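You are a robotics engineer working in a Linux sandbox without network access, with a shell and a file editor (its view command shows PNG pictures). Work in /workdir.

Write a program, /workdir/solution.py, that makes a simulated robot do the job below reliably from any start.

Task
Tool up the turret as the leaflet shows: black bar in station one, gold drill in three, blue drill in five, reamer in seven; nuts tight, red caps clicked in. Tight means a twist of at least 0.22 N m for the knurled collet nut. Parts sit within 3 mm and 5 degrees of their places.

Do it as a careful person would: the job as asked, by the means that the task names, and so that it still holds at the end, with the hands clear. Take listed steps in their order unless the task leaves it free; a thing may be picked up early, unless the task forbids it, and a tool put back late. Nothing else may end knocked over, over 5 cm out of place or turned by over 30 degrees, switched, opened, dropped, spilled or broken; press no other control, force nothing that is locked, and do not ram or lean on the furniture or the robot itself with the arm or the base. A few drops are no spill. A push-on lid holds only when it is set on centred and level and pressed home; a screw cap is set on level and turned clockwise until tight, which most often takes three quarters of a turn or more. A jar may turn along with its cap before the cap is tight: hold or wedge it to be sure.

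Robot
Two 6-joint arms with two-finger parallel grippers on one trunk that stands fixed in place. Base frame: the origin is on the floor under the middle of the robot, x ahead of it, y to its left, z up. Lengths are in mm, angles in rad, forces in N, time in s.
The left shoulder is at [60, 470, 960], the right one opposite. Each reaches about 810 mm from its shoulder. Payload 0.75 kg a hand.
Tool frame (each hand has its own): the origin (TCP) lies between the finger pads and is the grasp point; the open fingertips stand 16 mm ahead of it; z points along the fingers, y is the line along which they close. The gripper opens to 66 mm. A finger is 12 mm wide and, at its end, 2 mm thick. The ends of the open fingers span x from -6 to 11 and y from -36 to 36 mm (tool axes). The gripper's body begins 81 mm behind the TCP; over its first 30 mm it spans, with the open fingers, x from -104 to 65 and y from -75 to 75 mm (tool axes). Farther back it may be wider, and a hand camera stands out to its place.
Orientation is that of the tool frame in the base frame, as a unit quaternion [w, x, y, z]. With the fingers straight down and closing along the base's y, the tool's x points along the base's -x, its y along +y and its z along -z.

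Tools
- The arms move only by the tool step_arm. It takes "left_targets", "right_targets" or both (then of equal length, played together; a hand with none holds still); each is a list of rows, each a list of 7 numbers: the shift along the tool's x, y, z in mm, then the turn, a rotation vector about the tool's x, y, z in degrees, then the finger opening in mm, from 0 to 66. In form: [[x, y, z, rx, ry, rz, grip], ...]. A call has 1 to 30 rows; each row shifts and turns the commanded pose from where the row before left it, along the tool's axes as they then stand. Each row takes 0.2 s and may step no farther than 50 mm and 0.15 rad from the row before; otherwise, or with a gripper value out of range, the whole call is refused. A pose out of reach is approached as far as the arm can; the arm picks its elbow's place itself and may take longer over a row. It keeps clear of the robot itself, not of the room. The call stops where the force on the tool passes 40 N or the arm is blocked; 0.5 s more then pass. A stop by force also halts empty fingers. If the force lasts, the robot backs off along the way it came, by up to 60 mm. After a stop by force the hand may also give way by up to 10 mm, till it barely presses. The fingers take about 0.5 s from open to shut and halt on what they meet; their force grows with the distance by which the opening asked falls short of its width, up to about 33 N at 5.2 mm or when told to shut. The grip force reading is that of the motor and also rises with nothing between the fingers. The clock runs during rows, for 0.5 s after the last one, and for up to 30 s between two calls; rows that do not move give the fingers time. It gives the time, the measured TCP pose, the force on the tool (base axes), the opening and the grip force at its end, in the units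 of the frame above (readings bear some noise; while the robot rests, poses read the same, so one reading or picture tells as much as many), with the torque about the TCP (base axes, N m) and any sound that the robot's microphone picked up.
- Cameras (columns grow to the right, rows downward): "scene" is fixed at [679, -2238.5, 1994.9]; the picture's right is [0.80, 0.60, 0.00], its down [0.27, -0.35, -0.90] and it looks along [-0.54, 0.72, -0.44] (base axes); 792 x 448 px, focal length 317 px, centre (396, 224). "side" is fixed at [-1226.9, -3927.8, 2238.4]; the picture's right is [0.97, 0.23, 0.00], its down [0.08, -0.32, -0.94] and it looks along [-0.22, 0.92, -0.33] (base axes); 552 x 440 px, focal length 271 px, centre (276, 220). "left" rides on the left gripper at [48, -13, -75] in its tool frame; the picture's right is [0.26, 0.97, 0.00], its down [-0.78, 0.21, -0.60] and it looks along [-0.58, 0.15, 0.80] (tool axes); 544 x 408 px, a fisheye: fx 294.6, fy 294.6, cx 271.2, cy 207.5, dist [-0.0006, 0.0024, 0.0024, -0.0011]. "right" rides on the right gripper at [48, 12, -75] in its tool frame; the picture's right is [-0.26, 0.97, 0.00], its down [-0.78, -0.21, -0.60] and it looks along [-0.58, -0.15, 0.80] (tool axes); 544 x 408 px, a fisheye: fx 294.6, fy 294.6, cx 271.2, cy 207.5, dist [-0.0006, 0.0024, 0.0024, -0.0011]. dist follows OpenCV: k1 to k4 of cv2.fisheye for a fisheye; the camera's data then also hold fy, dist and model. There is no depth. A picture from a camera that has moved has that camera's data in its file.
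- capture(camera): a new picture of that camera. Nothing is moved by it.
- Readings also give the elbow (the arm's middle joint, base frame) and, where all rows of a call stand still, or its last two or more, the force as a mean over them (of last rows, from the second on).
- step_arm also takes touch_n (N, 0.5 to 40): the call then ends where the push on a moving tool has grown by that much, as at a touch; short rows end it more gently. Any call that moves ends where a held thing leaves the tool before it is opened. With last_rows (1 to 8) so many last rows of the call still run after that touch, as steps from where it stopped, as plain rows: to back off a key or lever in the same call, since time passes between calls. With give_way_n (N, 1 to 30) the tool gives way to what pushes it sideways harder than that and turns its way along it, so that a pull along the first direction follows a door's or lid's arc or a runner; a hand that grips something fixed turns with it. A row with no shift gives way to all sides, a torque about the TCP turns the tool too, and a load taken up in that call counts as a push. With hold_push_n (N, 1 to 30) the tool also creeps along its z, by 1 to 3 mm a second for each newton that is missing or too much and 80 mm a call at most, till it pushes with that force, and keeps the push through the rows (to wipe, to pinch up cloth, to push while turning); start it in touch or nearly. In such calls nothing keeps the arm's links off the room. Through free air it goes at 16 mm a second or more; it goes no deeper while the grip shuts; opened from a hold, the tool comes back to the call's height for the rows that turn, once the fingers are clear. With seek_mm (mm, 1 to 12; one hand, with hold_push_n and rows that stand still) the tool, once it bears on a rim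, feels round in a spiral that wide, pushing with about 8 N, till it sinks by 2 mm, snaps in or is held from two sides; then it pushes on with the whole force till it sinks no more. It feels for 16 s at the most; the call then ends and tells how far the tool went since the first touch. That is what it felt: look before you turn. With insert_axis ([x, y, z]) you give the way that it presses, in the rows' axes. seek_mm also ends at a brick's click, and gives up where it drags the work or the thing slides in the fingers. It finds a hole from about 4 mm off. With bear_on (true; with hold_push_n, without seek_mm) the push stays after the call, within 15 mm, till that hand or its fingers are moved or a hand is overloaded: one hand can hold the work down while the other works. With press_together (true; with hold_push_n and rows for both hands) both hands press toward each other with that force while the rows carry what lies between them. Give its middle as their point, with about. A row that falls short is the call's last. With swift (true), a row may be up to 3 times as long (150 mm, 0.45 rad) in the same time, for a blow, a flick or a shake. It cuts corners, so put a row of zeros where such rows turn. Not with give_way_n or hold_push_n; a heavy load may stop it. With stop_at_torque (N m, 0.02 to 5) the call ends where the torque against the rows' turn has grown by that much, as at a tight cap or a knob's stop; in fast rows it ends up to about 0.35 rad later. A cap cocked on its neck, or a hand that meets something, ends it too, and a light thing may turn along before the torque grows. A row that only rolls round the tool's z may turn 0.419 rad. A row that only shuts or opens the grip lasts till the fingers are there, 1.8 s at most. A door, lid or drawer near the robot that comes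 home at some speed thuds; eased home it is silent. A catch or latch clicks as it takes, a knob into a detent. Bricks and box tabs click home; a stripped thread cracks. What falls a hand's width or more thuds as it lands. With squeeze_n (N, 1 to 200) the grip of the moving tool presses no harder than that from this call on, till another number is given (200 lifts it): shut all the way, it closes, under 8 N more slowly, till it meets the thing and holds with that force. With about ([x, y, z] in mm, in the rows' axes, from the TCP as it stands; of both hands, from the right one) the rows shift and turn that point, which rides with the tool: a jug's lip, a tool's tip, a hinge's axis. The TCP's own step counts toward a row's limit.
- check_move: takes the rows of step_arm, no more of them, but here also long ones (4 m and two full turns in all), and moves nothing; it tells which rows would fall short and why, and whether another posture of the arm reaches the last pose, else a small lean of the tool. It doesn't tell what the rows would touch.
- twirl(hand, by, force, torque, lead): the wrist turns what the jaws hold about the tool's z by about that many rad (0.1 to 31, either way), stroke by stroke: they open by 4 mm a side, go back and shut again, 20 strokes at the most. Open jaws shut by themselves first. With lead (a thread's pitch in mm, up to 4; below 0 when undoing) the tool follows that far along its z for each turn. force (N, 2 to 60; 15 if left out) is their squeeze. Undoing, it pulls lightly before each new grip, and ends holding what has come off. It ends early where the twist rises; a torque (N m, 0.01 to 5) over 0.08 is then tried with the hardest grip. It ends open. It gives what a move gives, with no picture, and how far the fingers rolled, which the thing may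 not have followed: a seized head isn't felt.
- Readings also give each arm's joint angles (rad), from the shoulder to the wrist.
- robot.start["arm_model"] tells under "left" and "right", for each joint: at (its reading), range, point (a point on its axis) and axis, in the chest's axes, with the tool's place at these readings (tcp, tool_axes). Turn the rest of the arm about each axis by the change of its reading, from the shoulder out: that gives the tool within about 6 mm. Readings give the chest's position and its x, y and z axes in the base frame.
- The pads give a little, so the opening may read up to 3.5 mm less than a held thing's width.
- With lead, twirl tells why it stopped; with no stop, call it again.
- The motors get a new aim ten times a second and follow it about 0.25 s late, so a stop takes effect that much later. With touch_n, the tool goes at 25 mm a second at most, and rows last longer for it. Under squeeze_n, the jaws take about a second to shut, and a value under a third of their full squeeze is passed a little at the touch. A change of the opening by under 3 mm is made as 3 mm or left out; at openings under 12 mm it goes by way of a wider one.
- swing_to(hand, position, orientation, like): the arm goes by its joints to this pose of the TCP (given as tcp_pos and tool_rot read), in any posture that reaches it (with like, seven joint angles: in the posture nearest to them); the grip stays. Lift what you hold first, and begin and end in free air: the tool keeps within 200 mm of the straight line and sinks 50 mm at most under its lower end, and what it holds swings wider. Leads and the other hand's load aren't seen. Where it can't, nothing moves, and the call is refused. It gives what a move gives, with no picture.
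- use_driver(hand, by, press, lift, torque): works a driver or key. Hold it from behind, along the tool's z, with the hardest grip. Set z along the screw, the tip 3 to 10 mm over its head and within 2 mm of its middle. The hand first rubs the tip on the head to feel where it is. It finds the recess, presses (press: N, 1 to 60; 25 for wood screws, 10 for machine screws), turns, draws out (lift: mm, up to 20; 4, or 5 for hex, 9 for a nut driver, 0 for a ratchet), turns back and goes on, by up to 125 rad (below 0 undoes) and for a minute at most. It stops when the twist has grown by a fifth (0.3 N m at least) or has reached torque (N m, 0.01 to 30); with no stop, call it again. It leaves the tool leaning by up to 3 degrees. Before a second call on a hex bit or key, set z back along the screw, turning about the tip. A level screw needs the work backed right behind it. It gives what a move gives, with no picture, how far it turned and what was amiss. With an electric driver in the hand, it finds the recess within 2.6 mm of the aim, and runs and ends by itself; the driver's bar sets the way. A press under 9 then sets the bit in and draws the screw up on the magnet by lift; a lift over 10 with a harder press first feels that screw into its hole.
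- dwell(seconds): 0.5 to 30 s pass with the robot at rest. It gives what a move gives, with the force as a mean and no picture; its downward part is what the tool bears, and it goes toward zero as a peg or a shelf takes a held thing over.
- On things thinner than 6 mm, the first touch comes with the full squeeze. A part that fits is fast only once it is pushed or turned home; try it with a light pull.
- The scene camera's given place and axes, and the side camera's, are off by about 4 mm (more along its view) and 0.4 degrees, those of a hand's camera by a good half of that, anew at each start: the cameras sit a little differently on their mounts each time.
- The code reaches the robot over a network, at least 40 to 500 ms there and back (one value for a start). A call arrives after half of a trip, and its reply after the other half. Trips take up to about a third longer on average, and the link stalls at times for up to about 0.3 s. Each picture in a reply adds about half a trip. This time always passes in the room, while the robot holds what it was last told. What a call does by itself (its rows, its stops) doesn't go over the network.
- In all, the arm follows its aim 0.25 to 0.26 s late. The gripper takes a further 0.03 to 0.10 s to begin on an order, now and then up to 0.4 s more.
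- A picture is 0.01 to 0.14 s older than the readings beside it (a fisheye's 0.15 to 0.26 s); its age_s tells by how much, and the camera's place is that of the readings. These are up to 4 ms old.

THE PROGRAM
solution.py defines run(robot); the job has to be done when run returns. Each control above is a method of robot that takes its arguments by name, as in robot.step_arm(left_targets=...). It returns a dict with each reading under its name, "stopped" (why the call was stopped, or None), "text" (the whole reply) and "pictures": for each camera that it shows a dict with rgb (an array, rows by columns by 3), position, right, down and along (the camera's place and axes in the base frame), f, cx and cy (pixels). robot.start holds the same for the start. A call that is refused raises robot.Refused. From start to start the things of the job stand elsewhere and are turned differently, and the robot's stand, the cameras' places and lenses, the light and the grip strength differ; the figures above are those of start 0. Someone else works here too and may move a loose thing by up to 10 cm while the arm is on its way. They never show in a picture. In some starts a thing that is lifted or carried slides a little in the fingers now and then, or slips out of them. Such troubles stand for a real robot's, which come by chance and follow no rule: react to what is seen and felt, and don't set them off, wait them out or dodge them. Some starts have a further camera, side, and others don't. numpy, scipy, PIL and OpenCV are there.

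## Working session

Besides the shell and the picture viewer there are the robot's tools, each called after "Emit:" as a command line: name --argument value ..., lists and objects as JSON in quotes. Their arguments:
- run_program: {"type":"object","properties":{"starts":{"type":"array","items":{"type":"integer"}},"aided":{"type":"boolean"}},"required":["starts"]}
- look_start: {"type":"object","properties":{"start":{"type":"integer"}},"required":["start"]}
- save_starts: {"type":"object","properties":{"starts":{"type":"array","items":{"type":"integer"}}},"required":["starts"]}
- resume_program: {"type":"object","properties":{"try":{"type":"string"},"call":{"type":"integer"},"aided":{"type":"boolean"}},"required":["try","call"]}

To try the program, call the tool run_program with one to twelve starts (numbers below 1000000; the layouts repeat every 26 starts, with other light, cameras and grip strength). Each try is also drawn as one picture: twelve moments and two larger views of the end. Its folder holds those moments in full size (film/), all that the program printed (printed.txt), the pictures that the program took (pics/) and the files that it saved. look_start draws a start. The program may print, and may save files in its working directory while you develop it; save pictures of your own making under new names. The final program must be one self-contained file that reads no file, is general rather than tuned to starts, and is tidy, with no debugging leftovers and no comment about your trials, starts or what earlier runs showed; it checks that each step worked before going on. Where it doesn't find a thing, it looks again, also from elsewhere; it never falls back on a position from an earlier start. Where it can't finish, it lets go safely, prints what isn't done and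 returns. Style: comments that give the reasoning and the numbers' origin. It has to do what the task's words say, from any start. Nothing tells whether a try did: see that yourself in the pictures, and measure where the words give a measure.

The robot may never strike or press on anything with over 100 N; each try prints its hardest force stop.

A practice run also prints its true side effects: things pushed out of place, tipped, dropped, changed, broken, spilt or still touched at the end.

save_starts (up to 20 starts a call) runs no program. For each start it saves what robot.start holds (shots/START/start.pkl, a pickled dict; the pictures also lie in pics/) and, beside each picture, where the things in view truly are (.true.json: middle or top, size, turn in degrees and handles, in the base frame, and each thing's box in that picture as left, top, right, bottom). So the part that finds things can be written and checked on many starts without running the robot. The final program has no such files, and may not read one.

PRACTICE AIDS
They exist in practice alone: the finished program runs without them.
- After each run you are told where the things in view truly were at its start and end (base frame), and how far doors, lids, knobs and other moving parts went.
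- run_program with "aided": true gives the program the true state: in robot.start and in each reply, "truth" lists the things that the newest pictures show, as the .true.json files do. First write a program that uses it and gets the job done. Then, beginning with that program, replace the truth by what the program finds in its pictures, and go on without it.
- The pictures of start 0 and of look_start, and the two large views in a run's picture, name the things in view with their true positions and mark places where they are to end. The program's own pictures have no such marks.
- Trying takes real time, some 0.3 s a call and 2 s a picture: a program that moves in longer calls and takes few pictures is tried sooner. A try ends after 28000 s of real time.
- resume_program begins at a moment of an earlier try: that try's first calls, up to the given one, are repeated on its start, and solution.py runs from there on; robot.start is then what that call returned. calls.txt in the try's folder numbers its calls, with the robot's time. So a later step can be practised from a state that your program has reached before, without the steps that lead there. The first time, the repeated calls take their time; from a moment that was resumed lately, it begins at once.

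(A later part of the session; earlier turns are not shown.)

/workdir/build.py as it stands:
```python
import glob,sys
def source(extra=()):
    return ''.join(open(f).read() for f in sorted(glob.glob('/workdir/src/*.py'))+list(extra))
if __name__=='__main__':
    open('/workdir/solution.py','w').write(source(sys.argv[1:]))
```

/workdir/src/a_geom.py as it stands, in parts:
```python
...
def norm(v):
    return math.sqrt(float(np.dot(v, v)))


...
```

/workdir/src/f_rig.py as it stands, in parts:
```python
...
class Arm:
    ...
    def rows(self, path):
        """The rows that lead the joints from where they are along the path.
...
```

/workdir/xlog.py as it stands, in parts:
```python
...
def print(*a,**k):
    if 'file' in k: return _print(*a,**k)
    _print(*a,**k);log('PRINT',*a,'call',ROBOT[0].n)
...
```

```bash
cd /workdir; ls runs/034_start2/pics runs/034_start2/.link; ls shots | head -40; cat src/g_find.py src/h_eyes.py
```

```text
runs/034_start2/.link:
answer0
answer1
answer2
answer3
answer4
answer5
answer6
call1
call2
call3
call4
call5
call6
end
pid
up

runs/034_start2/pics:
000_left.json
000_left.png
000_right.json
000_right.png
000_scene.json
000_scene.png
000_side.json
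000_side.png
005_left.json
005_left.png
008_left.json
008_left.png
0
1
10
11
12
13
14
15
16
17
18
19
2
20
21
22
23
24
25
3
4
5
6
7
8
9


# ------------------------------------------------------------------------------ finding things
def colour_ratios(view, pixels):
    """At these pixels the logarithms of red over green, of green over blue, and of green."""
    red, green, blue = np.moveaxis(np.log(np.float32(sample(view.blurred, pixels)) + 6), -1, 0)
    return np.stack([red - green, green - blue, green], -1)


def has_colour(colour, ratios):
    """Sorts colour ratios, taken against those of the bench's wood, by the parts' materials."""
    redder, yellower, lighter = np.moveaxis(ratios, -1, 0)
    grey = (redder < -0.06) & (yellower < -0.1) & (yellower > -0.55)
    return {"red": redder > 0.45, "brass": (redder < 0.45) & (yellower > 0.22), "blue": yellower < -0.55,
            "black": grey & (lighter < -0.6),
            # Steel also mirrors the wood, so only about half of it looks grey.
            "steel": grey & (lighter > -0.85)}[colour]


class Backdrop:
    """What a view should show if the bench were bare, and where it shows something else."""

    def __init__(self, view, bench, solids, wood=None):
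        pixels = np.stack(np.meshgrid(np.arange(0.0, view.lens.width, 2), np.arange(0.0, view.lens.height, 2)), -1)
        ratios, free = colour_ratios(view, pixels), view.free[::2, ::2] > 0
        self.evidence = np.zeros(free.shape, np.float32)  # 1: something else, -1: bare, 0: cannot tell
        self.wood = wood  # the table's colour; the one handed in is for views that show too little of it
        stations = [station(n)[:2] for n in range(1, 9)]
        tops = [(TABLE, 0.0, [], 0), (OCTAGON, TURRET_TOP, stations, STATION_RADIUS)] + list(RACKS.values())
        for corners, top, holes, radius in tops:
            points = view.on_level(pixels, bench.p[2] + top)
            on = free & (Prism("top", bench, corners, -99, 99).distance(points) < -3)
            local = bench.inv()(points[on])[:, :2]
            plain = ~hidden(solids + view.blockers, view.camera.p, points[on] + 3 * UP, 2.0)
            for hole in holes:
                plain &= np.linalg.norm(local - hole, axis=1) > radius + 3
            if corners is OCTAGON:
                plain &= np.linalg.norm(local, axis=1) > HUB_RADIUS + 4
            on[on] = plain
            if on.sum() < 300:
                continue
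            usual = np.median(ratios[on], 0)
            off = ratios[on] - usual
            # Shadows keep the colour to within 0.05 and darken by 0.6 at most.
            self.evidence[on] = np.where((np.hypot(off[:, 0], off[:, 1]) > 0.12) | (off[:, 2] < -0.75), 1, -1)
            if corners is TABLE and (wood is None or (on.sum() > 1500 and norm((usual - wood)[:2]) < 0.1)):
                self.wood = usual


@lru_cache(maxsize=8)
def edge_field(view):
    """Each pixel's edge strength (0 to 1) and direction, as a vector of twice its angle."""
    dx, dy = (cv2.Sobel(view.image, cv2.CV_32F, *order, scale=1 / 8) for order in ((1, 0), (0, 1)))
    xx, yy, xy = (dx * dx).mean(2), (dy * dy).mean(2), (dx * dy).mean(2)
    weight = np.clip((np.sqrt(xx + yy) - 2) / 5, 0, 1) / (xx + yy + 1e-6) * view.free
    return cv2.GaussianBlur(np.dstack([(xx - yy) * weight, 2 * xy * weight]), (0, 0), 1.3)


def ground_grid(xs, ys):
    return np.stack([*np.meshgrid(xs, ys, indexing="ij"), np.zeros((len(xs), len(ys)))], -1)


def leaflet_place(views, bench):
    """The leaflet's place on the bench: the rectangle of its size where no view shows wood."""
    size = 2.0
    xs, ys = np.arange(90, 480, size), np.arange(-460, 460, size)
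    grid = bench(ground_grid(xs, ys))
    wood = np.zeros(grid.shape[:2], np.float32)
    for view in views:
        wood += (sample(view.backdrop.evidence, view.project(grid) / 2, cv2.INTER_NEAREST) < 0) & ~hidden(
            fixture_solids(bench), view.camera.p, grid + UP)
    wood = np.minimum(wood, 1)
    rim = outline(rectangle(0, LEAFLET_DEPTH, -LEAFLET_WIDTH / 2, LEAFLET_WIDTH / 2), 0, 1)
    rim = rim[rim.points[:, 0] < 0.6 * LEAFLET_DEPTH]
    places = ground_grid(np.arange(130, 300, 3.0), np.arange(-180, 180, 5.0)).reshape(-1, 3)
    best = None
    for angle in np.arange(-21, 22, 1.5) * DEG:
        turned = rim.moved(Pose(np.zeros(3), about_z(angle)))
        merit = 0
        for step in (-9, -3, 3, 9):
            cells = ((places[:, None] + turned.points + step * turned.side)[..., :2] - [xs[0], ys[0]]) / size
            merit = merit + np.sign(step) * sample(wood, cells[..., ::-1]).mean(1)
        if best is None or merit.max() > best[0]:
            best = merit.max(), Pose(places[merit.argmax()], about_z(angle))
    return best[1]


def level_under(points, bench):
    """The height over the table of the fixture, if any, that lies under each point."""
    level = np.zeros(points.shape[:-1])
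    for solid in fixture_solids(bench):
        if isinstance(solid, Prism):
            over = solid.distance(points * [1, 1, 0] + UP * (bench.p[2] + 1)) < 0
            level[over] = np.maximum(level[over], solid.high)
    return level


class Clutter:
    """Cells over the bench, rated by how well the views agree that something stands there."""

    def __init__(self, views, bench, solids):
        size = 4.0
        grid = bench(ground_grid(np.arange(-210, 400, size), np.arange(-590, 590, size)))
        grid[..., 2] += level_under(grid, bench)
        self.cells = grid + UP * np.array([5.0, 18.0, 34.0, 60.0])[:, None, None, None]
        total, count = np.zeros((2,) + self.cells.shape[:-1], np.float32)
        for view in views:
            evidence = sample(view.backdrop.evidence, view.project(self.cells) / 2, cv2.INTER_NEAREST)
            told = evidence != 0
            evidence[told] *= ~hidden(solids, view.camera.p, self.cells[told])
            total += evidence
            count += np.abs(evidence)
        self.merit = np.array([cv2.GaussianBlur(layer, (0, 0), 5 / size) for layer in np.maximum(total / (count + 1), 0)])

    def strike_off(self, solids):
        for solid in solids:
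            self.merit[solid.distance(self.cells) < 14] = 0

    def spots(self, most):
        """The best places, one by one."""
        for _ in range(most):
            if self.merit.max() < 0.1:
                return
            spot = self.cells[np.unravel_index(self.merit.argmax(), self.merit.shape)]
            self.merit[:, np.linalg.norm((self.cells[0] - spot)[..., :2], axis=-1) < 24] = 0
            yield spot


def views_of(point, views, solids, most=5):
    """The views that show the point and its surroundings best."""
    cloud = point + 20 * np.array([(0, 0, 0), (1, 0, 0), (-1, 0, 0), (0, 1, 0), (0, -1, 0), (0, 0, 1)])
    rated = []
    for view in views:
        share = (view.shows(cloud) & ~hidden(solids + view.blockers, view.camera.p, cloud + 3 * UP)).mean()
        if share > 0.4:
            rated.append((share ** 2 / norm(point - view.camera.p), view))
    return [view for _, view in sorted(rated, key=lambda pair: -pair[0])[:most]]


def part_edges(kind, pose, view, solids, spacing):
    edges = kind.edges(pose, view.camera.p, spacing)
    edges = edges[view.shows(edges.points)]
    return edges[~hidden(solids + view.blockers, view.camera.p, edges.points + 0.7 * UP, -0.3)]


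class Fit:
    """A part's pose as fitted to the edges in some views, and how well it suits them."""

    def __init__(self, kind, pose, doubt, views, solids, reaches=(5, 3, 2), start=None):
        """pose and doubt are what is known beforehand: the spread of the middle's place and of the turn."""
        self.kind, self.views = kind, views
        middle = Pose(UP * kind.length / 2)
        expected, fitted, prior = pose @ middle, (start or pose) @ middle, np.linalg.inv(doubt)
        for reach in reaches:
            found, rows = [], []
            for view in views:
                edges = part_edges(kind, fitted @ middle.inv(), view, solids, 2.0)
                offset, weight, gain, seen = find_edges(view, view.camera, edges, reach)
                found.append((offset, weight, seen))
                rows.append(np.hstack([gain, cross(edges.points - fitted.p, gain)]))
            (offset, weight, seen), rows = (np.concatenate(column) for column in zip(*found)), np.vstack(rows)
            step, self.information, _ = robust_step(rows, offset, weight, 0.4 * reach, prior, fitted.step_to(expected))
            fitted = fitted.nudged(step)
        self.pose, self.middle = fitted @ middle.inv(), fitted.p
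        self.count = int(seen.sum())
        # A few points in view agree with anything, so they count as so many misses more.
        self.agrees = agreement(offset - rows @ step, weight, seen) * self.count / (self.count + 12)
        self.solids = solids

    @cached_property
    def coloured(self):
        """From 0 to 1: whether the part's place has the part's colour."""
        core, found = self.pose(self.kind.core), []
        for view in self.views:
            shown = core[view.shows(core) & ~hidden(self.solids + view.blockers, view.camera.p, core, -0.5)]
            found.append(has_colour(self.kind.colour, colour_ratios(view, view.project(shown)) - view.backdrop.wood))
        found = np.concatenate(found)
        return min(1.0, found.sum() / (len(found) + 2) / (0.45 if self.kind.colour == "steel" else 0.75))

    @property
    def merit(self):
        return self.agrees * self.coloured


@lru_cache(maxsize=None)
def all_directions(count=130):
    """Directions spread evenly over the sphere, some 18 degrees apart."""
    z = np.linspace(-1, 1, count)
    return [math.sqrt(1 - h * h) * flat(2.39996 * k) + h * UP for k, h in enumerate(z)]


def search_part(kind, spot, directions, views, solids, bench, tries):
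    """Tries the part near the spot with its axis in these directions; returns the best fits."""
    steps = np.arange(-21, 22, 3.0)
    support = float(level_under(spot[None], bench)[0])
    rated = []
    for axis in directions:
        # Upright it may stand in a hole; otherwise it rests on the table or on a fixture.
        levels = np.arange(support, -2, -3.5) if axis[2] == 1 else sorted({0.0, support})
        shifts = (ground_grid(steps, steps).reshape(-1, 1, 3) + np.outer(levels, UP)).reshape(-1, 3)
        pose = kind.resting(axis, np.r_[spot[:2], bench.p[2]])
        middle, merit, count = pose(UP * kind.length / 2), 0, 12
        for view in views:
            edges = kind.edges(pose, view.camera.p, 5.0)
            edges = edges[~hidden(solids, view.camera.p, edges.points + UP * (support + 1))]
            pixels, normal, _ = edge_frames(view, view.camera, edges)
            # Over so small a range the whole outline just slides across the picture.
            slide = view.project(middle + shifts) - view.project(middle)
            field = sample(edge_field(view), pixels + slide[:, None], cv2.INTER_NEAREST)
            merit = merit + field[..., 0] @ (normal[:, 0] ** 2 - normal[:, 1] ** 2) + field[..., 1] @ (2 * normal.prod(1))
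            count += len(edges)
        rated.append((merit.max() / count, pose.shifted(shifts[merit.argmax()])))
    doubt = np.diag(spread(4, 10) ** 2)
    return [Fit(kind, pose, doubt, views, solids, (4, 3, 2, 2)) for _, pose in sorted(rated, key=lambda pair: -pair[0])[:tries]]


def overlaps(kind, pose, solids):
    """Whether the part would run through another one."""
    return clearance(placed(kind.balls, pose), [solid for solid in solids if isinstance(solid, Rod)], 0.0) < -4


SURE = 0.53  # the merit of a part in its true pose is 0.6 to 0.85; that of anything else stays under 0.45


def find_parts(wanted, views, bench, solids):
    """Finds as many of the wanted kinds as it can, where no solid is as yet; returns their fits.

    Most parts stand upright, which is quick to try. What is left over is then tried in any pose.
    """
    wanted, solids, found, doubtful = list(wanted), list(solids), [], []
    clutter = Clutter(views, bench, solids)
    clutter.strike_off(solid for solid in solids if isinstance(solid, Rod))

    def take_best(spot, directions, tries):
        near = views_of(spot, views, solids, 5 if tries == 1 else 4)
        fits = [fit for kind in dict.fromkeys(wanted) if near
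                for fit in search_part(kind, spot, directions, near, solids, bench, tries)
                if fit.merit > SURE and not overlaps(kind, fit.pose, solids)]
        if fits:
            best = max(fits, key=lambda fit: fit.merit)
            found.append(best)
            wanted.remove(best.kind)
            solids.extend(best.kind.rods(best.pose))
            clutter.strike_off(best.kind.rods(best.pose))
        return bool(fits)

    for spot in clutter.spots(50):
        if wanted and not take_best(spot, [UP], 1):
            doubtful.append(spot)
    for spot in doubtful[:12]:
        if wanted and all(rod.distance(spot) > 10 for rod in solids if isinstance(rod, Rod)):
            take_best(spot, all_directions(), 6)
    return found


def find_tools(wanted, slots, views, solids):
    """The fits of those tools that stand in one of the slots."""
    doubt, fits, found = np.diag(spread([1, 1, 0.5], 2) ** 2), [], []
    for pose in slots:
        near = views_of(pose(60 * UP), views, solids)
        fits += [Fit(kind, pose, doubt, near, solids, (3, 2)) for kind in wanted if near]
    for fit in sorted(fits, key=lambda fit: -fit.merit):
        if fit.merit > 0.35 and all(fit.kind is not other.kind and norm(fit.pose.p - other.pose.p) > 20 for other in found):
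            found.append(fit)
    return found


# ------------------------------------------------------------------------------------ looking
TABLE_HEIGHT = 740.0  # only to begin the search with; the pictures then give the true one
STANDING = np.diag(spread([2.5, 2.5, 0.3], 0.1) ** 2)
SEATED = np.diag(spread([0.8, 0.8, 0.4], 1.0) ** 2)
PRESENT = 0.33  # the least merit of a part that is looked for in one place only
PARKED = np.array([0.0, -0.55, 2.0, 0.0, 1.6, 0.0])


class Scout:
    """Takes pictures, and keeps the calibration and the list of parts up to date."""

    def __init__(self, rig):
        self.rig, self.calibration = rig, rig.calibration
        self.parts = []
        self.leaflet = Pose([190.0, 0, 0])  # until it is found: the hands keep high till then
        self.wood = {hand: None for hand in HANDS}
        self.calibrated = False
        self.looked_into = []  # the places from which a part has seemed to be gone

    @property
    def bench(self):
        return self.calibration.bench

    def solids(self, without=()):
        if not self.calibration.sightings:
            return []
        return room_solids(self.bench, self.leaflet) + [
            rod for part in self.parts if part.pose and part not in without for rod in part.solids()]

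    def travel(self, hand, goal, rest=0, without=()):
        self.rig.travel(hand, goal, self.solids(without), rest)

    def park(self, hand):
        if np.abs(self.rig.arms[hand].q - PARKED).max() > 0.1:
            self.travel(hand, PARKED)

    def fit_mount(self, view):
        """Finds from the fingers how the camera sits on the hand."""
        mount, edges = MOUNTS[view.hand], finger_edges(view.opening)
        view.mask_fingers(mount)
        doubt = np.diag(spread([2, 2, 3], 0.25) ** 2)
        fits = [fit_camera(view, mount, doubt, edges, (10, 6, 3, 2), mount.shifted(shift), masked=False)
                for shift in (np.zeros(3), *(2.5 * np.eye(3)), *(-2.5 * np.eye(3)))]
        mount, (information, _), agrees, _ = max(fits, key=lambda fit: fit[2])
        if agrees > 0.6:
            self.calibration.add_mount(view.hand, mount, information)

    def camera_from_turret(self, view):
        """A first pose for a camera that may be some degrees off, from the ring of stations."""
        calibration = self.calibration
        known = bool(calibration.sightings)
        found = find_turret(view, TURRET_TOP + (self.bench.p[2] if known else TABLE_HEIGHT))
        if found is None:
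            return None
        pixels, numbers, middle = found
        if not known:
            calibration.put_bench(middle - UP * TURRET_TOP)
        expected, doubt = calibration.predict(view.hand, view.q)
        points, prior, camera = self.bench(np.array([station(n) for n in numbers])), np.linalg.inv(doubt), expected
        for _ in range(8):
            seen = view.project(points, camera)
            J = np.stack([(view.project(points, camera.nudged(1e-4 * e)) - seen).ravel() / 1e-4 for e in np.eye(6)], 1)
            pull = J.T @ (pixels - seen).ravel() + prior @ camera.step_to(expected)
            camera = camera.nudged(np.linalg.solve(J.T @ J + prior, pull))
        return camera

    def look(self, hand):
        """Takes a picture and works out where the camera truly was."""
        calibration, view = self.calibration, self.rig.picture(hand)
        count = sum(sighting[0] == hand for sighting in calibration.sightings)
        if count < 3:
            self.fit_mount(view)
        mount = calibration.mounts[hand]
        view.mask_fingers(mount)
        view.place(calibration.predict(hand, view.q)[0], mount)
        start = self.camera_from_turret(view) if count < 3 else view.camera
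        if start is None:
            return view
        view.place(start, mount)
        expected, doubt = calibration.predict(hand, view.q)
        load = self.rig.arms[hand].load
        held = load.solids(view.tool @ load.grasp) if load else []
        view.blockers = [Balls("other arm", self.rig.balls(OTHER[hand]))]
        parts = [rod for part in self.parts if part.pose for rod in part.solids()]
        edges = visible_fixture_edges(view, self.bench, parts + held + view.blockers)
        if len(edges) >= 40:
            camera, evidence, agrees, _ = fit_camera(view, expected, doubt, edges,
                                                     (8, 6, 4, 3, 2) if count < 6 else (5, 3, 2), start)
            if agrees > 0.45:
                calibration.add(hand, view.q, camera, *evidence)
                view.place(camera, mount)
                view.anchored = True
        view.backdrop = Backdrop(view, self.bench, room_solids(self.bench, self.leaflet) + held, self.wood[hand])
        self.wood[hand] = view.backdrop.wood
        return view

    def for_arm(self, view, pose):
        """A pose seen in a view, as the arm's readings would have it: what they are still off by drops out."""
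        return self.calibration.tool(view.hand, view.q) @ view.tool.inv() @ pose

    def viewpoint(self, hand, target, distance, towards, lean):
        """The posture from which the target is seen clear of the fingers, if the arm has one."""
        mount, R = self.calibration.mounts[hand], aimed(towards, lean)
        sight = R @ mount.R @ unit([0.0, -0.27, 1.0])  # above the fingertips in the picture
        q = self.calibration.joints(hand, Pose(target - distance * sight - R @ mount.p, R))
        return q if joint_room(q) > 0 else None

    def look_at(self, hand, target, distance, swing=0.0, leans=range(8, 70, 8)):
        """A picture of the target with the first of the leans that the arm can manage; None if there is none."""
        towards, solids = heading(target - SHOULDER[hand]) + MIRROR[hand] * swing, self.solids()
        for lean in leans:
            q = self.viewpoint(hand, target, distance, towards, lean * DEG)
            if q is not None and strain(q) < 3 and clearance(self.rig.balls(hand, q), solids) > 25:
                self.travel(hand, q, rest=1)
                return self.look(hand)
        return None

    def find_bench(self):
        """Looks for the turret from high up, then calibrates each arm on it from all round."""
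        for hand in HANDS:
            self.park(hand)
        for hand in HANDS:
            for x, y in ((480, 0), (480, -200), (400, 150), (620, -100)):
                guess = self.bench.p if self.calibration.sightings else np.array([x, MIRROR[hand] * y, TABLE_HEIGHT])
                view = self.look_at(hand, guess + UP * TURRET_TOP, 370, y / 1000, (12, 20, 28, 36))
                if view and view.anchored:
                    break
            else:
                raise Trouble("the turret was not found")
            for distance, swing, lean in ((330, -45, 15), (310, 40, 15), (300, 0, 45), (280, -70, 10), (280, 20, 0)):
                for share in (1.0, 0.5):
                    if self.look_at(hand, self.bench(UP * TURRET_TOP), distance, share * swing * DEG, range(lean, 50, 8)):
                        break
            self.park(hand)
        self.calibrated = True

    def survey(self, distance, swing):
        """Pictures of the whole table top, each place in three or more."""
        views = []
        for hand in HANDS:
            self.park(OTHER[hand])
            for row, y in enumerate((460, 280, 100)):
                for x in (-130, 30, 190)[::(-1) ** row]:
                    target = self.bench([x, -MIRROR[hand] * y, 0])
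                    views.append(self.look_at(hand, target, distance, swing))
        return [view for view in views if view]

    def round_turret(self):
        """Pictures of the turret from all the sides that the arms can see it from."""
        views = []
        for hand in HANDS:
            self.park(OTHER[hand])
            for swing in (-0.7, 0.0, 0.7):
                views.append(self.look_at(hand, self.bench(UP * 110), 290, swing, (40, 32, 24, 48, 16)))
        return [view for view in views if view]

    def find_leaflet(self, views):
        for view in views:
            view.backdrop = Backdrop(view, self.bench, fixture_solids(self.bench), self.wood[view.hand])
        self.leaflet = leaflet_place(views, self.bench)

    def find_loose(self, views, slots):
        """Finds the parts that are missing from the list; slots are the poses that tools may stand in."""
        for view in views:
            view.backdrop = Backdrop(view, self.bench, self.solids(), self.wood[view.hand])
        self.enter(find_tools([kind for kind in self.missing() if kind in TOOLS], slots, views, self.solids()))
        self.enter(find_parts(self.missing(), views, self.bench, self.solids()))

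    def missing(self):
        kinds = list(KIT)
        for part in self.parts:
            kinds.remove(part.kind)
        return kinds

    def enter(self, fits):
        for fit in fits:
            self.parts.append(Part(fit.kind, self.at_rest(fit).pose))

    def at_rest(self, fit):
        """A part that seems to stand upright on a level surface does so exactly: fits it once more."""
        level = self.bench.p[2] + float(level_under(fit.pose.p[None], self.bench)[0])
        if angle_between(fit.pose.R[:, 2], UP) > 7 * DEG or abs(fit.pose.p[2] - level) > 2.5:
            return fit
        return Fit(fit.kind, Pose([*fit.middle[:2], level]), STANDING, fit.views, fit.solids, (3, 2))

    def refit(self, part, views, doubt):
        """Fits a part where it is believed to be."""
        return Fit(part.kind, part.pose, doubt, views, self.solids([part]), (7, 4, 3, 2))

    def confirm(self, part, views):
        """Makes sure that a loose part is where it was, and sharpens its pose."""
        stands = angle_between(part.pose.R[:, 2], UP) < 0.5 * DEG
        fit = self.refit(part, views, STANDING if stands else np.diag(spread([2, 2, 1], 3) ** 2))
        if fit.merit < PRESENT:
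            raise Trouble(f"the {part.kind.name} is not where it was")
        part.pose = fit.pose

    def check_unmoved(self, view):
        """Someone else may have moved a part: where it stood, the view then shows the bare bench."""
        for part in self.parts:
            if part.step or not part.pose or any(norm(part.middle - spot) < 10 for spot in self.looked_into):
                continue
            core = part.pose(part.kind.core)
            bare = sample(view.backdrop.evidence, view.project(core) / 2, cv2.INTER_NEAREST) < 0
            if bare.mean() > 0.7 and (bare & ~hidden(self.solids([part]), view.camera.p, core)).mean() > 0.7:
                # Steel on a steel rack looks bare too, but there its colour is still right.
                fit = self.refit(part, [view], STANDING)
                if fit.agrees < PRESENT and fit.coloured < 0.3:
                    self.looked_into.append(part.middle)
                    raise Trouble(f"a {part.kind.name} has been moved")
```

```bash
cd /workdir; cat src/c_bench.py src/d_parts.py src/e_room.py
```

```text
# ------------------------------------------------------------------------------- the fixtures
# Measured from calibrated hand camera pictures, in the bench's frame: its origin is on the table
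# under the turret's middle, and station one lies towards -x.
TURRET_TOP, TURRET_APOTHEM, STATION_CIRCLE, STATION_RADIUS = 62.0, 116.1, 83.0, 10.25
HUB_RADIUS, HUB_TOP = 32.6, 65.3
OCTAGON = [TURRET_APOTHEM / math.cos(math.pi / 8) * flat((k + 0.5) * math.pi / 4)[:2] for k in range(8)]
# name: outline, top, holes, their radius
RACKS = {
    "holder rack": (rectangle(-45.3, 115.3, 164.8, 325.4), 43.6,
                    [(x, y) for x in (-5.1, 74.8) for y in (204.8, 284.7)], 10.8),
    "small rack": (rectangle(-137.1, -12.7, -414.4, -165.5), 22.0,
                   [(x, y) for x in (-44.4, -106.2) for y in (-196.7, -258.5, -320.3, -382.1)], 10.65),
    "tool rack": (rectangle(32.3, 87.8, -385.2, -164.5), 33.0, [], 0.0)}
TOOL_SLOTS = [np.array([60.0, y, 5.0]) for y in (-192.5, -247.5, -302.5, -357.5)]
TABLE = rectangle(-215, 480, -595, 595)
LEAFLET_WIDTH, LEAFLET_DEPTH, LEAFLET_HEIGHT = 420.0, 193.0, 265.0


def station(number):
    """The middle of a station's mouth; they count counter-clockwise from the front."""
    return TURRET_TOP * UP - STATION_CIRCLE * flat((number - 1) * math.pi / 4)


def fixture_solids(bench):
    return [Prism("turret", bench, OCTAGON, 0, TURRET_TOP),
            Prism("turret base", bench, rectangle(-100, 100, -100, 100), 0, 10),
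            Rod("hub", bench(UP * TURRET_TOP), UP, HUB_TOP - TURRET_TOP, HUB_RADIUS)
            ] + [Prism(name, bench, rack[0], 0, rack[1]) for name, rack in RACKS.items()]


def room_solids(bench, leaflet):
    """The bench with all that stands on and round it; leaflet is the middle of its front edge."""
    half, slope = LEAFLET_WIDTH / 2, math.hypot(LEAFLET_DEPTH, LEAFLET_HEIGHT)
    sheet = bench @ leaflet @ Pose(np.zeros(3), about_y(math.atan2(LEAFLET_DEPTH, LEAFLET_HEIGHT)))
    return fixture_solids(bench) + [
        Prism("leaflet", sheet, rectangle(-2, 30, -half, half), 0, slope),
        Prism("leaflet base", bench @ leaflet, rectangle(0, LEAFLET_DEPTH, -half, half), 0, 4),
        Prism("table", bench, TABLE, -60, 0),
        Prism("tool chest", bench, rectangle(-50, 500, 625, 1400), -700, 235)]


def outline(corners, z, bright_inside):
    lines = []
    for a, b in zip(corners, np.roll(corners, -1, 0)):
        way = unit([*(b - np.asarray(a)), 0])
        lines.append(Edges.line([*a, z] + 3 * way, [*b, z] - 3 * way, 6, bright_inside * cross(way, UP)))
    return Edges.joined(lines)


@lru_cache(maxsize=None)
def fixture_edges():
    edges = [outline(OCTAGON, TURRET_TOP, 0), Edges.circle(UP * HUB_TOP, HUB_RADIUS, 36, 1)]
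    edges += [Edges.circle(station(n), STATION_RADIUS, 18, 1) for n in range(1, 9)]
    for corners, top, holes, radius in RACKS.values():
        edges.append(outline(corners, top, 1))
        edges += [Edges.circle(np.array([*hole, top]), radius, 12, 1) for hole in holes]
    return Edges.joined(edges)


def visible_fixture_edges(view, bench, solids):
    edges = fixture_edges().moved(bench)
    eye = view.camera.p
    # The hub's near rim lies between two dark faces; only its far half is an edge of the picture.
    on_hub = np.abs(edges.points[:, 2] - bench.p[2] - HUB_TOP) < 0.5
    edges = edges[~(on_hub & (((eye - edges.points) * edges.side).sum(1) < 0))]
    edges = edges[view.shows(edges.points)]
    lifted = edges.points + 0.6 * UP
    return edges[~hidden(fixture_solids(bench), eye, lifted) & ~hidden(solids, eye, lifted, 2.0)]


def find_turret(view, top):
    """Looks for the ring of black station mouths, as it would lie on the level z = top.

    Returns the pixels of the mouths, their station numbers and the ring's middle; or None.
    """
    size = 1.5
    xs, ys = np.arange(150, 850, size), np.arange(-450, 450, size)
    grid = np.stack([*np.meshgrid(xs, ys, indexing="ij"), np.full((len(xs), len(ys)), top)], -1)
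    pixels = view.project(grid)
    grey = sample(view.image, pixels).max(-1)
    free = sample(view.free, pixels, cv2.INTER_NEAREST)
    # Closing with a disc wider than a mouth gives the brightness of the steel round it.
    around = cv2.morphologyEx(grey, cv2.MORPH_CLOSE, cv2.getStructuringElement(cv2.MORPH_ELLIPSE, (23, 23)))
    _, _, boxes, centres = cv2.connectedComponentsWithStats(((grey < 0.6 * around) & (free > 0)).astype(np.uint8))
    area = boxes[:, 4] * size ** 2 / (math.pi * STATION_RADIUS ** 2)
    fill, aspect = boxes[:, 4] / np.maximum(boxes[:, 2] * boxes[:, 3], 1), boxes[:, 2] / np.maximum(boxes[:, 3], 1)
    keep = (area > 0.5) & (area < 1.7) & (fill > 0.65) & (aspect > 0.65) & (aspect < 1.55)
    spots = np.c_[xs[0] + centres[keep, 1] * size, ys[0] + centres[keep, 0] * size] @ [1, 1j]
    ring = np.array([station(n)[:2] @ [1, 1j] for n in range(1, 9)])
    best = None
    for a in spots:
        for b in spots:
            for n in range(8):
                # Two spots taken as the next but one stations fix the ring's size and turn. The
                # camera's pose is some degrees off as yet, so both may be off too.
                scale = (b - a) / (ring[(n + 2) % 8] - ring[n])
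                if not 0.85 < abs(scale) < 1.18 or abs(np.angle(scale)) > math.pi / 8:
                    continue
                middle = a - scale * ring[n]
                gaps = np.abs(middle + scale * ring[:, None] - spots)
                hit = gaps.min(1) < 9
                merit = hit.sum() - gaps.min(1)[hit].mean() / 9
                if hit.sum() >= 5 and (best is None or merit > best[0]):
                    best = merit, spots[gaps.argmin(1)[hit]], np.flatnonzero(hit) + 1, middle
    if best is None:
        return None
    _, found, numbers, middle = best
    points = np.c_[found.real, found.imag, np.full(len(found), top)]
    return view.project(points), numbers, np.array([middle.real, middle.imag, top])


# -------------------------------------------------------------------------------- calibration
def spread(mm, degrees):
    return np.r_[np.broadcast_to(mm, 3), np.broadcast_to(degrees, 3) * DEG]


class Calibration:
    """Where hands, cameras and bench truly are, from every picture that shows the fixtures.

    The readings come from the motors. What they are off by is, to about 0.1 degrees and 0.3 mm,
    a fixed angle at each joint. Each arm thus has 18 unknowns: six joint offsets, the camera's
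    place on its mount and the arm's on the trunk. The bench has four: its place and its turn.
    So that what has been found stays valid, the bench is kept where it was first seen, and what
    is learnt of its place moves the robot instead.
    """

    ARM_DOUBT = np.r_[np.array([1.5, 1.0, 1.0, 4.0, 3.0, 4.0]) * DEG, spread([2, 2, 3], 0.3), spread(2.0, 0.3)]
    BENCH_DOUBT = np.array([500, 500, 30, 0.3])
    PICTURE_DOUBT = np.diag(spread(0.5, 0.12) ** 2)  # play in the joints, steps of their encoders

    def __init__(self):
        self.guess = np.zeros(40)
        self.x = np.zeros(40)
        self.prior = np.diag(np.r_[self.ARM_DOUBT, self.ARM_DOUBT, self.BENCH_DOUBT] ** -2.0)
        self.doubt = np.linalg.inv(self.prior)
        self.sightings = []
        self.mount_sightings = []
        self.bench = Pose(np.zeros(3))
        self.mounts, self.trunks = {}, {}
        self.update()

    def arm(self, hand):
        return self.x[18 * HANDS.index(hand):][:18]

    def put_bench(self, origin):
        self.x[36:39] = self.guess[36:39] = origin
        self.bench = Pose(origin)
        self.update()

    def update(self):
        robot = self.bench @ Pose(self.x[36:39], about_z(self.x[39])).inv()
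        for hand in HANDS:
            error = self.arm(hand)
            self.mounts[hand] = MOUNTS[hand].nudged(error[6:12])
            self.trunks[hand] = robot @ Pose(error[12:15]) @ Pose(np.zeros(3)).turned(turn(error[15:]), SHOULDER[hand])

    def tool(self, hand, q):
        """The tool's true pose at these joint readings."""
        return self.trunks[hand] @ forward(hand, q + self.arm(hand)[:6])

    def camera(self, hand, q):
        """The camera's true pose, and how it moves against the bench with each unknown."""
        tool, mount, trunk = self.tool(hand, q), self.mounts[hand], self.trunks[hand]
        camera = tool @ mount
        J = np.zeros((6, 40))
        own = J[:, 18 * HANDS.index(hand):][:, :18]
        own[:, :6] = jacobian(hand, q + self.arm(hand)[:6], trunk.inv()(camera.p))
        own[:3, 6:9] = own[3:, 9:12] = tool.R
        own[:, 12:] = np.eye(6)
        own[:3, 15:] = cross(np.eye(3), camera.p - SHOULDER[hand]).T
        J[:3, 36:39] = -np.eye(3)
        J[:, 39] = -np.r_[cross(UP, camera.p - self.bench.p), UP]
        return camera, J

    def predict(self, hand, q):
        camera, J = self.camera(hand, q)
        return camera, J @ self.doubt @ J.T + self.PICTURE_DOUBT

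    def add(self, hand, q, camera, information, pull):
        """Takes in a camera pose that was fitted to the fixtures."""
        # Without its prior the fit would have ended here; a picture's own errors cap its weight.
        camera = camera.nudged(np.linalg.solve(information + np.diag(spread(30, 6) ** -2), pull))
        information = information @ np.linalg.inv(np.eye(6) + self.PICTURE_DOUBT @ information)
        self.sightings.append((hand, q, camera, information))
        # The first pictures were taken from all over; of the later ones the newest are enough.
        del self.sightings[40:-60]
        self.solve(4 if len(self.sightings) < 8 else 1)

    def add_mount(self, hand, mount, information):
        """Takes in a place of the camera that was fitted to the fingers."""
        floor = np.diag(spread(0.4, 0.3) ** 2)
        information = information @ np.linalg.inv(np.eye(6) + floor @ information)
        self.mount_sightings.append((hand, mount, information))
        self.solve(1)

    def solve(self, rounds):
        for _ in range(rounds):
            A, b = self.prior.copy(), self.prior @ (self.guess - self.x)
            for hand, q, seen, information in self.sightings:
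                camera, J = self.camera(hand, q)
                miss = camera.step_to(seen)
                # A picture that was fitted wrongly must not drag the others along.
                weight = 1.0 if len(self.sightings) < 8 else 1 / (1 + miss @ information @ miss / 25)
                A += weight * J.T @ information @ J
                b += weight * J.T @ information @ miss
            for hand, mount, information in self.mount_sightings:
                at = slice(18 * HANDS.index(hand) + 6, 18 * HANDS.index(hand) + 12)
                A[at, at] += information
                b[at] += information @ self.mounts[hand].step_to(mount)
            self.doubt = np.linalg.inv(A)
            self.x = self.x + self.doubt @ b
            self.update()

    def joints(self, hand, tool):
        """The joint readings at which the tool truly has this pose; None if it is too far."""
        q = inverse(hand, self.trunks[hand].inv() @ tool)
        return None if q is None else q - self.arm(hand)[:6]


# ---------------------------------------------------------------------------------- the parts
class Kind:
    """A turned part. Its own frame has the origin at the foot and z along the axis.

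    sections lists, from the foot up, each one's top, its radius at the bottom and at the top.
    """

    def __init__(self, name, colour, sections, bore, grips, coloured_from=0.0):
        self.name, self.colour, self.coloured_from, self.bore, self.grips = name, colour, coloured_from, bore, grips
        tops = [top for top, _, _ in sections]
        self.sections = [(low, *section) for low, section in zip([0.0] + tops, sections)]
        self.length = tops[-1]
        self.radius = max(r for _, _, r in sections)

    def radius_at(self, z):
        low, top, first, last = next((s for s in self.sections if z <= s[1]), self.sections[-1])
        return first + (last - first) * (z - low) / (top - low)

    def rods(self, pose):
        return [Rod(self.name, pose(UP * low), pose.R[:, 2], top - low, max(first, last))
                for low, top, first, last in self.sections]

    @cached_property
    def balls(self):
        out = []
        for low, top, first, last in self.sections:
            size = min(6.0, (top - low) / 2)
            ring = max(first, last) - size
            for z in np.linspace(low + size, top - size, math.ceil((top - low) / (1.6 * size))):
                out += [(*(ring * flat(a))[:2], z, size)
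                        for a in np.linspace(0, 2 * math.pi, 1 + round(4.5 * ring / size), endpoint=False)]
        return np.array(out)

    @cached_property
    def core(self):
        """Points that lie inside the outline from any side."""
        return np.array([UP * z + 0.55 * self.radius_at(z) * flat(1.7 * k)
                         for k, z in enumerate(np.linspace(self.coloured_from + 3, self.length - 3, 40))])

    def lying_axis(self, towards):
        """The axis of the part as it lies on its side, with its top end towards that heading."""
        slants = np.arange(50, 111) * DEG
        heights = [self.resting(about_y(a)[:, 2], np.zeros(3))(UP * self.balance)[2] for a in slants]
        return about_z(towards) @ about_y(slants[np.argmin(heights)])[:, 2]

    @cached_property
    def balance(self):
        """The height of its centre of mass."""
        return np.average([(low + top) / 2 for low, top, _, _ in self.sections],
                          weights=[(top - low) * (first + last) ** 2 for low, top, first, last in self.sections])

    def resting(self, axis, place):
        """The pose with this axis that has the middle over the place and the lowest point on its level."""
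        R = about_z(heading(axis)) @ about_y(angle_between(UP, axis))
        lowest = min(z * R[2, 2] - r * abs(R[2, 0]) for low, top, first, last in self.sections
                     for z, r in ((low, first), (top, last)))
        return Pose(place - R[:, 2] * [1, 1, 0] * self.length / 2 - UP * lowest, R)

    def edges(self, pose, eye, spacing=2.0):
        """The rims and the outline as they show from the eye, in the base frame."""
        eye = pose.inv()(eye)
        found = []
        for i, (low, top, first, last) in enumerate(self.sections):
            below = self.sections[i - 1][3] if i else 0.0
            above = self.sections[i + 1][2:] if i + 1 < len(self.sections) else (0.0, 0.0)
            # A rim shows where the part steps in, or where a chamfer begins.
            for z, r, next_r in ((low, first, below), (top, last, min(above))):
                if r > next_r + 1:
                    found.append(Edges.circle(UP * z, r, round(2 * math.pi * r / spacing)))
            # Where the line of sight grazes the section, be it a cylinder or a cone.
            grazing = (first + (last - first) * (eye[2] - low) / (top - low)) / (norm(eye[:2]) + 1e-9)
            if abs(grazing) < 0.95 and top - low > 4:
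                for side in (-1, 1):
                    out = flat(heading(eye) + side * math.acos(grazing))
                    found.append(Edges.line(first * out + UP * (low + 1), last * out + UP * (top - 1), spacing))
        if self.bore and eye[2] > self.length:
            found.append(Edges.circle(UP * self.length, self.bore, round(2 * math.pi * self.bore / spacing), 1))
        edges = Edges.joined(found)
        body = [Rod(self.name, UP * low, UP, top - low, min(first, last)) for low, top, first, last in self.sections]
        on_bore = edges.side.any(1)
        return edges[on_bore | ~hidden(body, eye, edges.points, -0.15)].moved(pose)


BORING_HOLDER = Kind("boring holder", "black", [(36.5, 9.75, 9.75), (70, 22.8, 22.8)], 9.9, [54], coloured_from=36.5)
COLLET_HOLDER = Kind("collet holder", "steel", [(36.5, 9.75, 9.75), (53.8, 23, 23), (75.5, 15.9, 15.9)], 12.9, [65, 48])
SLEEVE = Kind("reducing sleeve", "brass", [(29, 9.5, 9.5), (39, 15, 15)], 6.2, [38.5])
COLLET = Kind("spring collet", "steel", [(28, 9.3, 12), (36.3, 12, 12), (38, 12, 10.7)], 6.2, [36])
NUT = Kind("collet nut", "black", [(25.8, 21, 21)], 8.9, [15])
CAP = Kind("red cap", "red", [(14.5, 9.0, 9.4), (26, 15.2, 15.2), (27.6, 15.2, 13.5)], 0, [25.5])
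GOLD_DRILL = Kind("gold drill", "brass", [(112, 6, 6)], 0, [52, 74])
BLACK_BAR = Kind("black bar", "black", [(98, 6, 6)], 0, [52, 70])
REAMER = Kind("reamer", "steel", [(102, 6, 6)], 0, [52, 74])
BLUE_DRILL = Kind("blue drill", "blue", [(80, 6, 6)], 0, [52, 68])
TOOLS = [GOLD_DRILL, BLACK_BAR, REAMER, BLUE_DRILL]
KIT = 4 * [CAP] + 2 * [COLLET_HOLDER, COLLET, NUT, BORING_HOLDER, SLEEVE] + TOOLS


class Part:
    def __init__(self, kind, pose):
        self.kind = kind
        self.pose = pose  # None while it is held or lost
        self.grasp = None  # its pose in the frame of the tool that holds it
        self.step = None  # the step of the job that it has been fitted in

    @property
    def middle(self):
        return self.pose(UP * self.kind.length / 2)

    def solids(self, pose=None):
        return self.kind.rods(pose or self.pose)


# ------------------------------------------------------------------------------ keeping clear
def balls_along(a, b, first, last):
    """Overlapping balls (x, y, z, radius) from a to b."""
    a, b = np.r_[a, first], np.r_[b, last]
    return np.linspace(a, b, max(2, math.ceil(norm(b[:3] - a[:3]) / (0.9 * max(first, last))) + 1))


# The hand, as one hand's camera shows the other: fingers, rail, camera, bracket and wrist. The
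# balls behind the fingers are 4 mm too large, as the arm's place is less sure than the tool's.
FINGER_BALLS = np.vstack(
    [balls_along((tip, 1.3, 14.6), (pad, 4.5, 0), 1.8, 3.8) for tip, pad in ((0.6, -3.5), (3.8, 2.5), (7.1, 8.5))]
    + [balls_along((pad, 6.3, -6), (root, 16, -50), 5.3, 11) for pad, root in ((-4.5, -17), (2, 0), (8, 18))]
    + [balls_along((-14, 18, -68), (14, 18, -68), 13, 13)])
PALM_BALLS = np.vstack(
    [balls_along((x, -66, -86), (x, 66, -86), 14, 14) for x in (-10, 10)]
    + [balls_along((30, 11, -85), (51, 13, -82), 12, 14), balls_along((-28, 0, -94), (-28, 0, -120), 16, 20)]
    + [balls_along((-60, y, -122), (-92, y, -112), 18, 19) for y in (-12, 12)]
    + [balls_along((0, 0, -118), (0, 0, -200), 25, 36)]) + [0, 0, 0, 4]
LINK_RADIUS = 42.0


def hand_balls(hand, opening):
    fingers = [(FINGER_BALLS + [0, opening / 2, 0, 0]) * [1, side, 1, 1] for side in (-1, 1)]
    return np.vstack(fingers + [PALM_BALLS * [1, MIRROR[hand], 1, 1]])


def link_balls(places):
    share = np.linspace(0, 1, 7)[:, None]
    points = np.vstack([places[0] + share * (places[1] - places[0]), places[1] + share * (places[2] - places[1])])
    return np.c_[points[3:], np.full(len(points) - 3, LINK_RADIUS)]


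def placed(balls, pose):
    return np.c_[pose(balls[:, :3]), balls[:, 3]]


class Balls:
    """A solid made of balls."""

    def __init__(self, name, balls):
        self.name, self.points, self.radii = name, balls[:, :3], balls[:, 3]
        self.centre = self.points.mean(0)
        self.reach = float((np.linalg.norm(self.points - self.centre, axis=1) + self.radii).max())

    def distance(self, points):
        return (np.linalg.norm(points[..., None, :] - self.points, axis=-1) - self.radii).min(-1)

    def hides(self, eye, points, grow=0.0):
        rays, centres = (points - eye).reshape(-1, 3), self.points - eye
        length = np.linalg.norm(rays, axis=1)[:, None] + 1e-9

        def meets(some, middles, radii):
            along = rays[some] @ middles.T / length[some]
            nearest = np.clip(along, 0, length[some])
            return ((middles ** 2).sum(1) - 2 * along * nearest + nearest ** 2 < (radii + grow) ** 2).any(1)

        out = meets(slice(None), (self.centre - eye)[None], self.reach)
        close = np.flatnonzero(out)
        for some in np.array_split(close, len(close) // 1000 + 1):  # in pieces, to save memory
            out[some] = meets(some, centres, self.radii)
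        return out.reshape(points.shape[:-1])


def clearance(balls, solids, enough=40.0):
    """The least gap between the balls and the solids, where that is less than enough."""
    points, radii = balls[:, :3], balls[:, 3]
    low, high = (points - radii[:, None]).min(0), (points + radii[:, None]).max(0)
    least = enough
    for solid in solids:
        if norm(solid.centre - np.clip(solid.centre, low, high)) - solid.reach < least:
            near = ((points - solid.centre) ** 2).sum(1) < (solid.reach + radii + max(least, 0)) ** 2
            if near.any():
                least = min(least, float((solid.distance(points[near]) - radii[near]).min()))
    return least


def raised(hand, q, height):
    """The posture that much higher: straight up, or where that would stretch the arm, about the shoulder."""
    tool = forward(hand, q)
    swing = height / max(norm((tool.p - SHOULDER[hand])[:2]), 200)
    straight_up = inverse(hand, tool.shifted(UP * height))
    if joint_room(straight_up) > 0 and straight_up[2] > 0.8 and np.abs(straight_up - q).max() < 1.2:
        return straight_up
    return np.clip(q + swing * np.array([0, -1, 0, 0, math.cos(q[3]), 0]), JOINT_LOW, JOINT_HIGH)


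def between(path, step=0.06):
    """The path with postures put in so that no joint moves more than a step."""
    return [a + (b - a) * share for a, b in zip(path, path[1:])
            for share in np.linspace(0, 1, math.ceil(np.abs(b - a).max() / step) + 1)[1:]]
```

```bash
cd /workdir; cat > t40.py <<'EOF'
import resource, signal, sys, pickle, numpy as np, time
resource.setrlimit(resource.RLIMIT_AS,(2_000_000_000,)*2)
import build, types
S=types.ModuleType('S'); exec(build.source(),S.__dict__)
class TO(Exception): pass
def h(*a): raise TO()
signal.signal(signal.SIGALRM,h)
rng=np.random.default_rng(0); bad=0; worst=0; most=0
for k in range(60):
    a=S.Arm("left")
    a.q=rng.uniform([-.5,0,.38,-1,.4,-2],[1.2,1.18,1.2,1,2,2]); a.way=rng.choice([-1.,1.],6)
    g=a.q+rng.uniform(-.3,.3,6); g[2]=max(g[2],.38)
    signal.alarm(1)
    try:
        r=np.array(a.rows([g])); worst=max(worst,np.linalg.norm(r[:,:3],axis=1).max()); most=max(most,np.linalg.norm(r[:,3:6],axis=1).max())
    except TO: bad+=1
    signal.alarm(0)
print('endless',bad,'of 60; longest row',worst,'deg',most)
EOF
timeout 100 python3 t40.py
```

```text
endless 13 of 60; longest row 33.26578909770077 deg 7.260585885406483
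```

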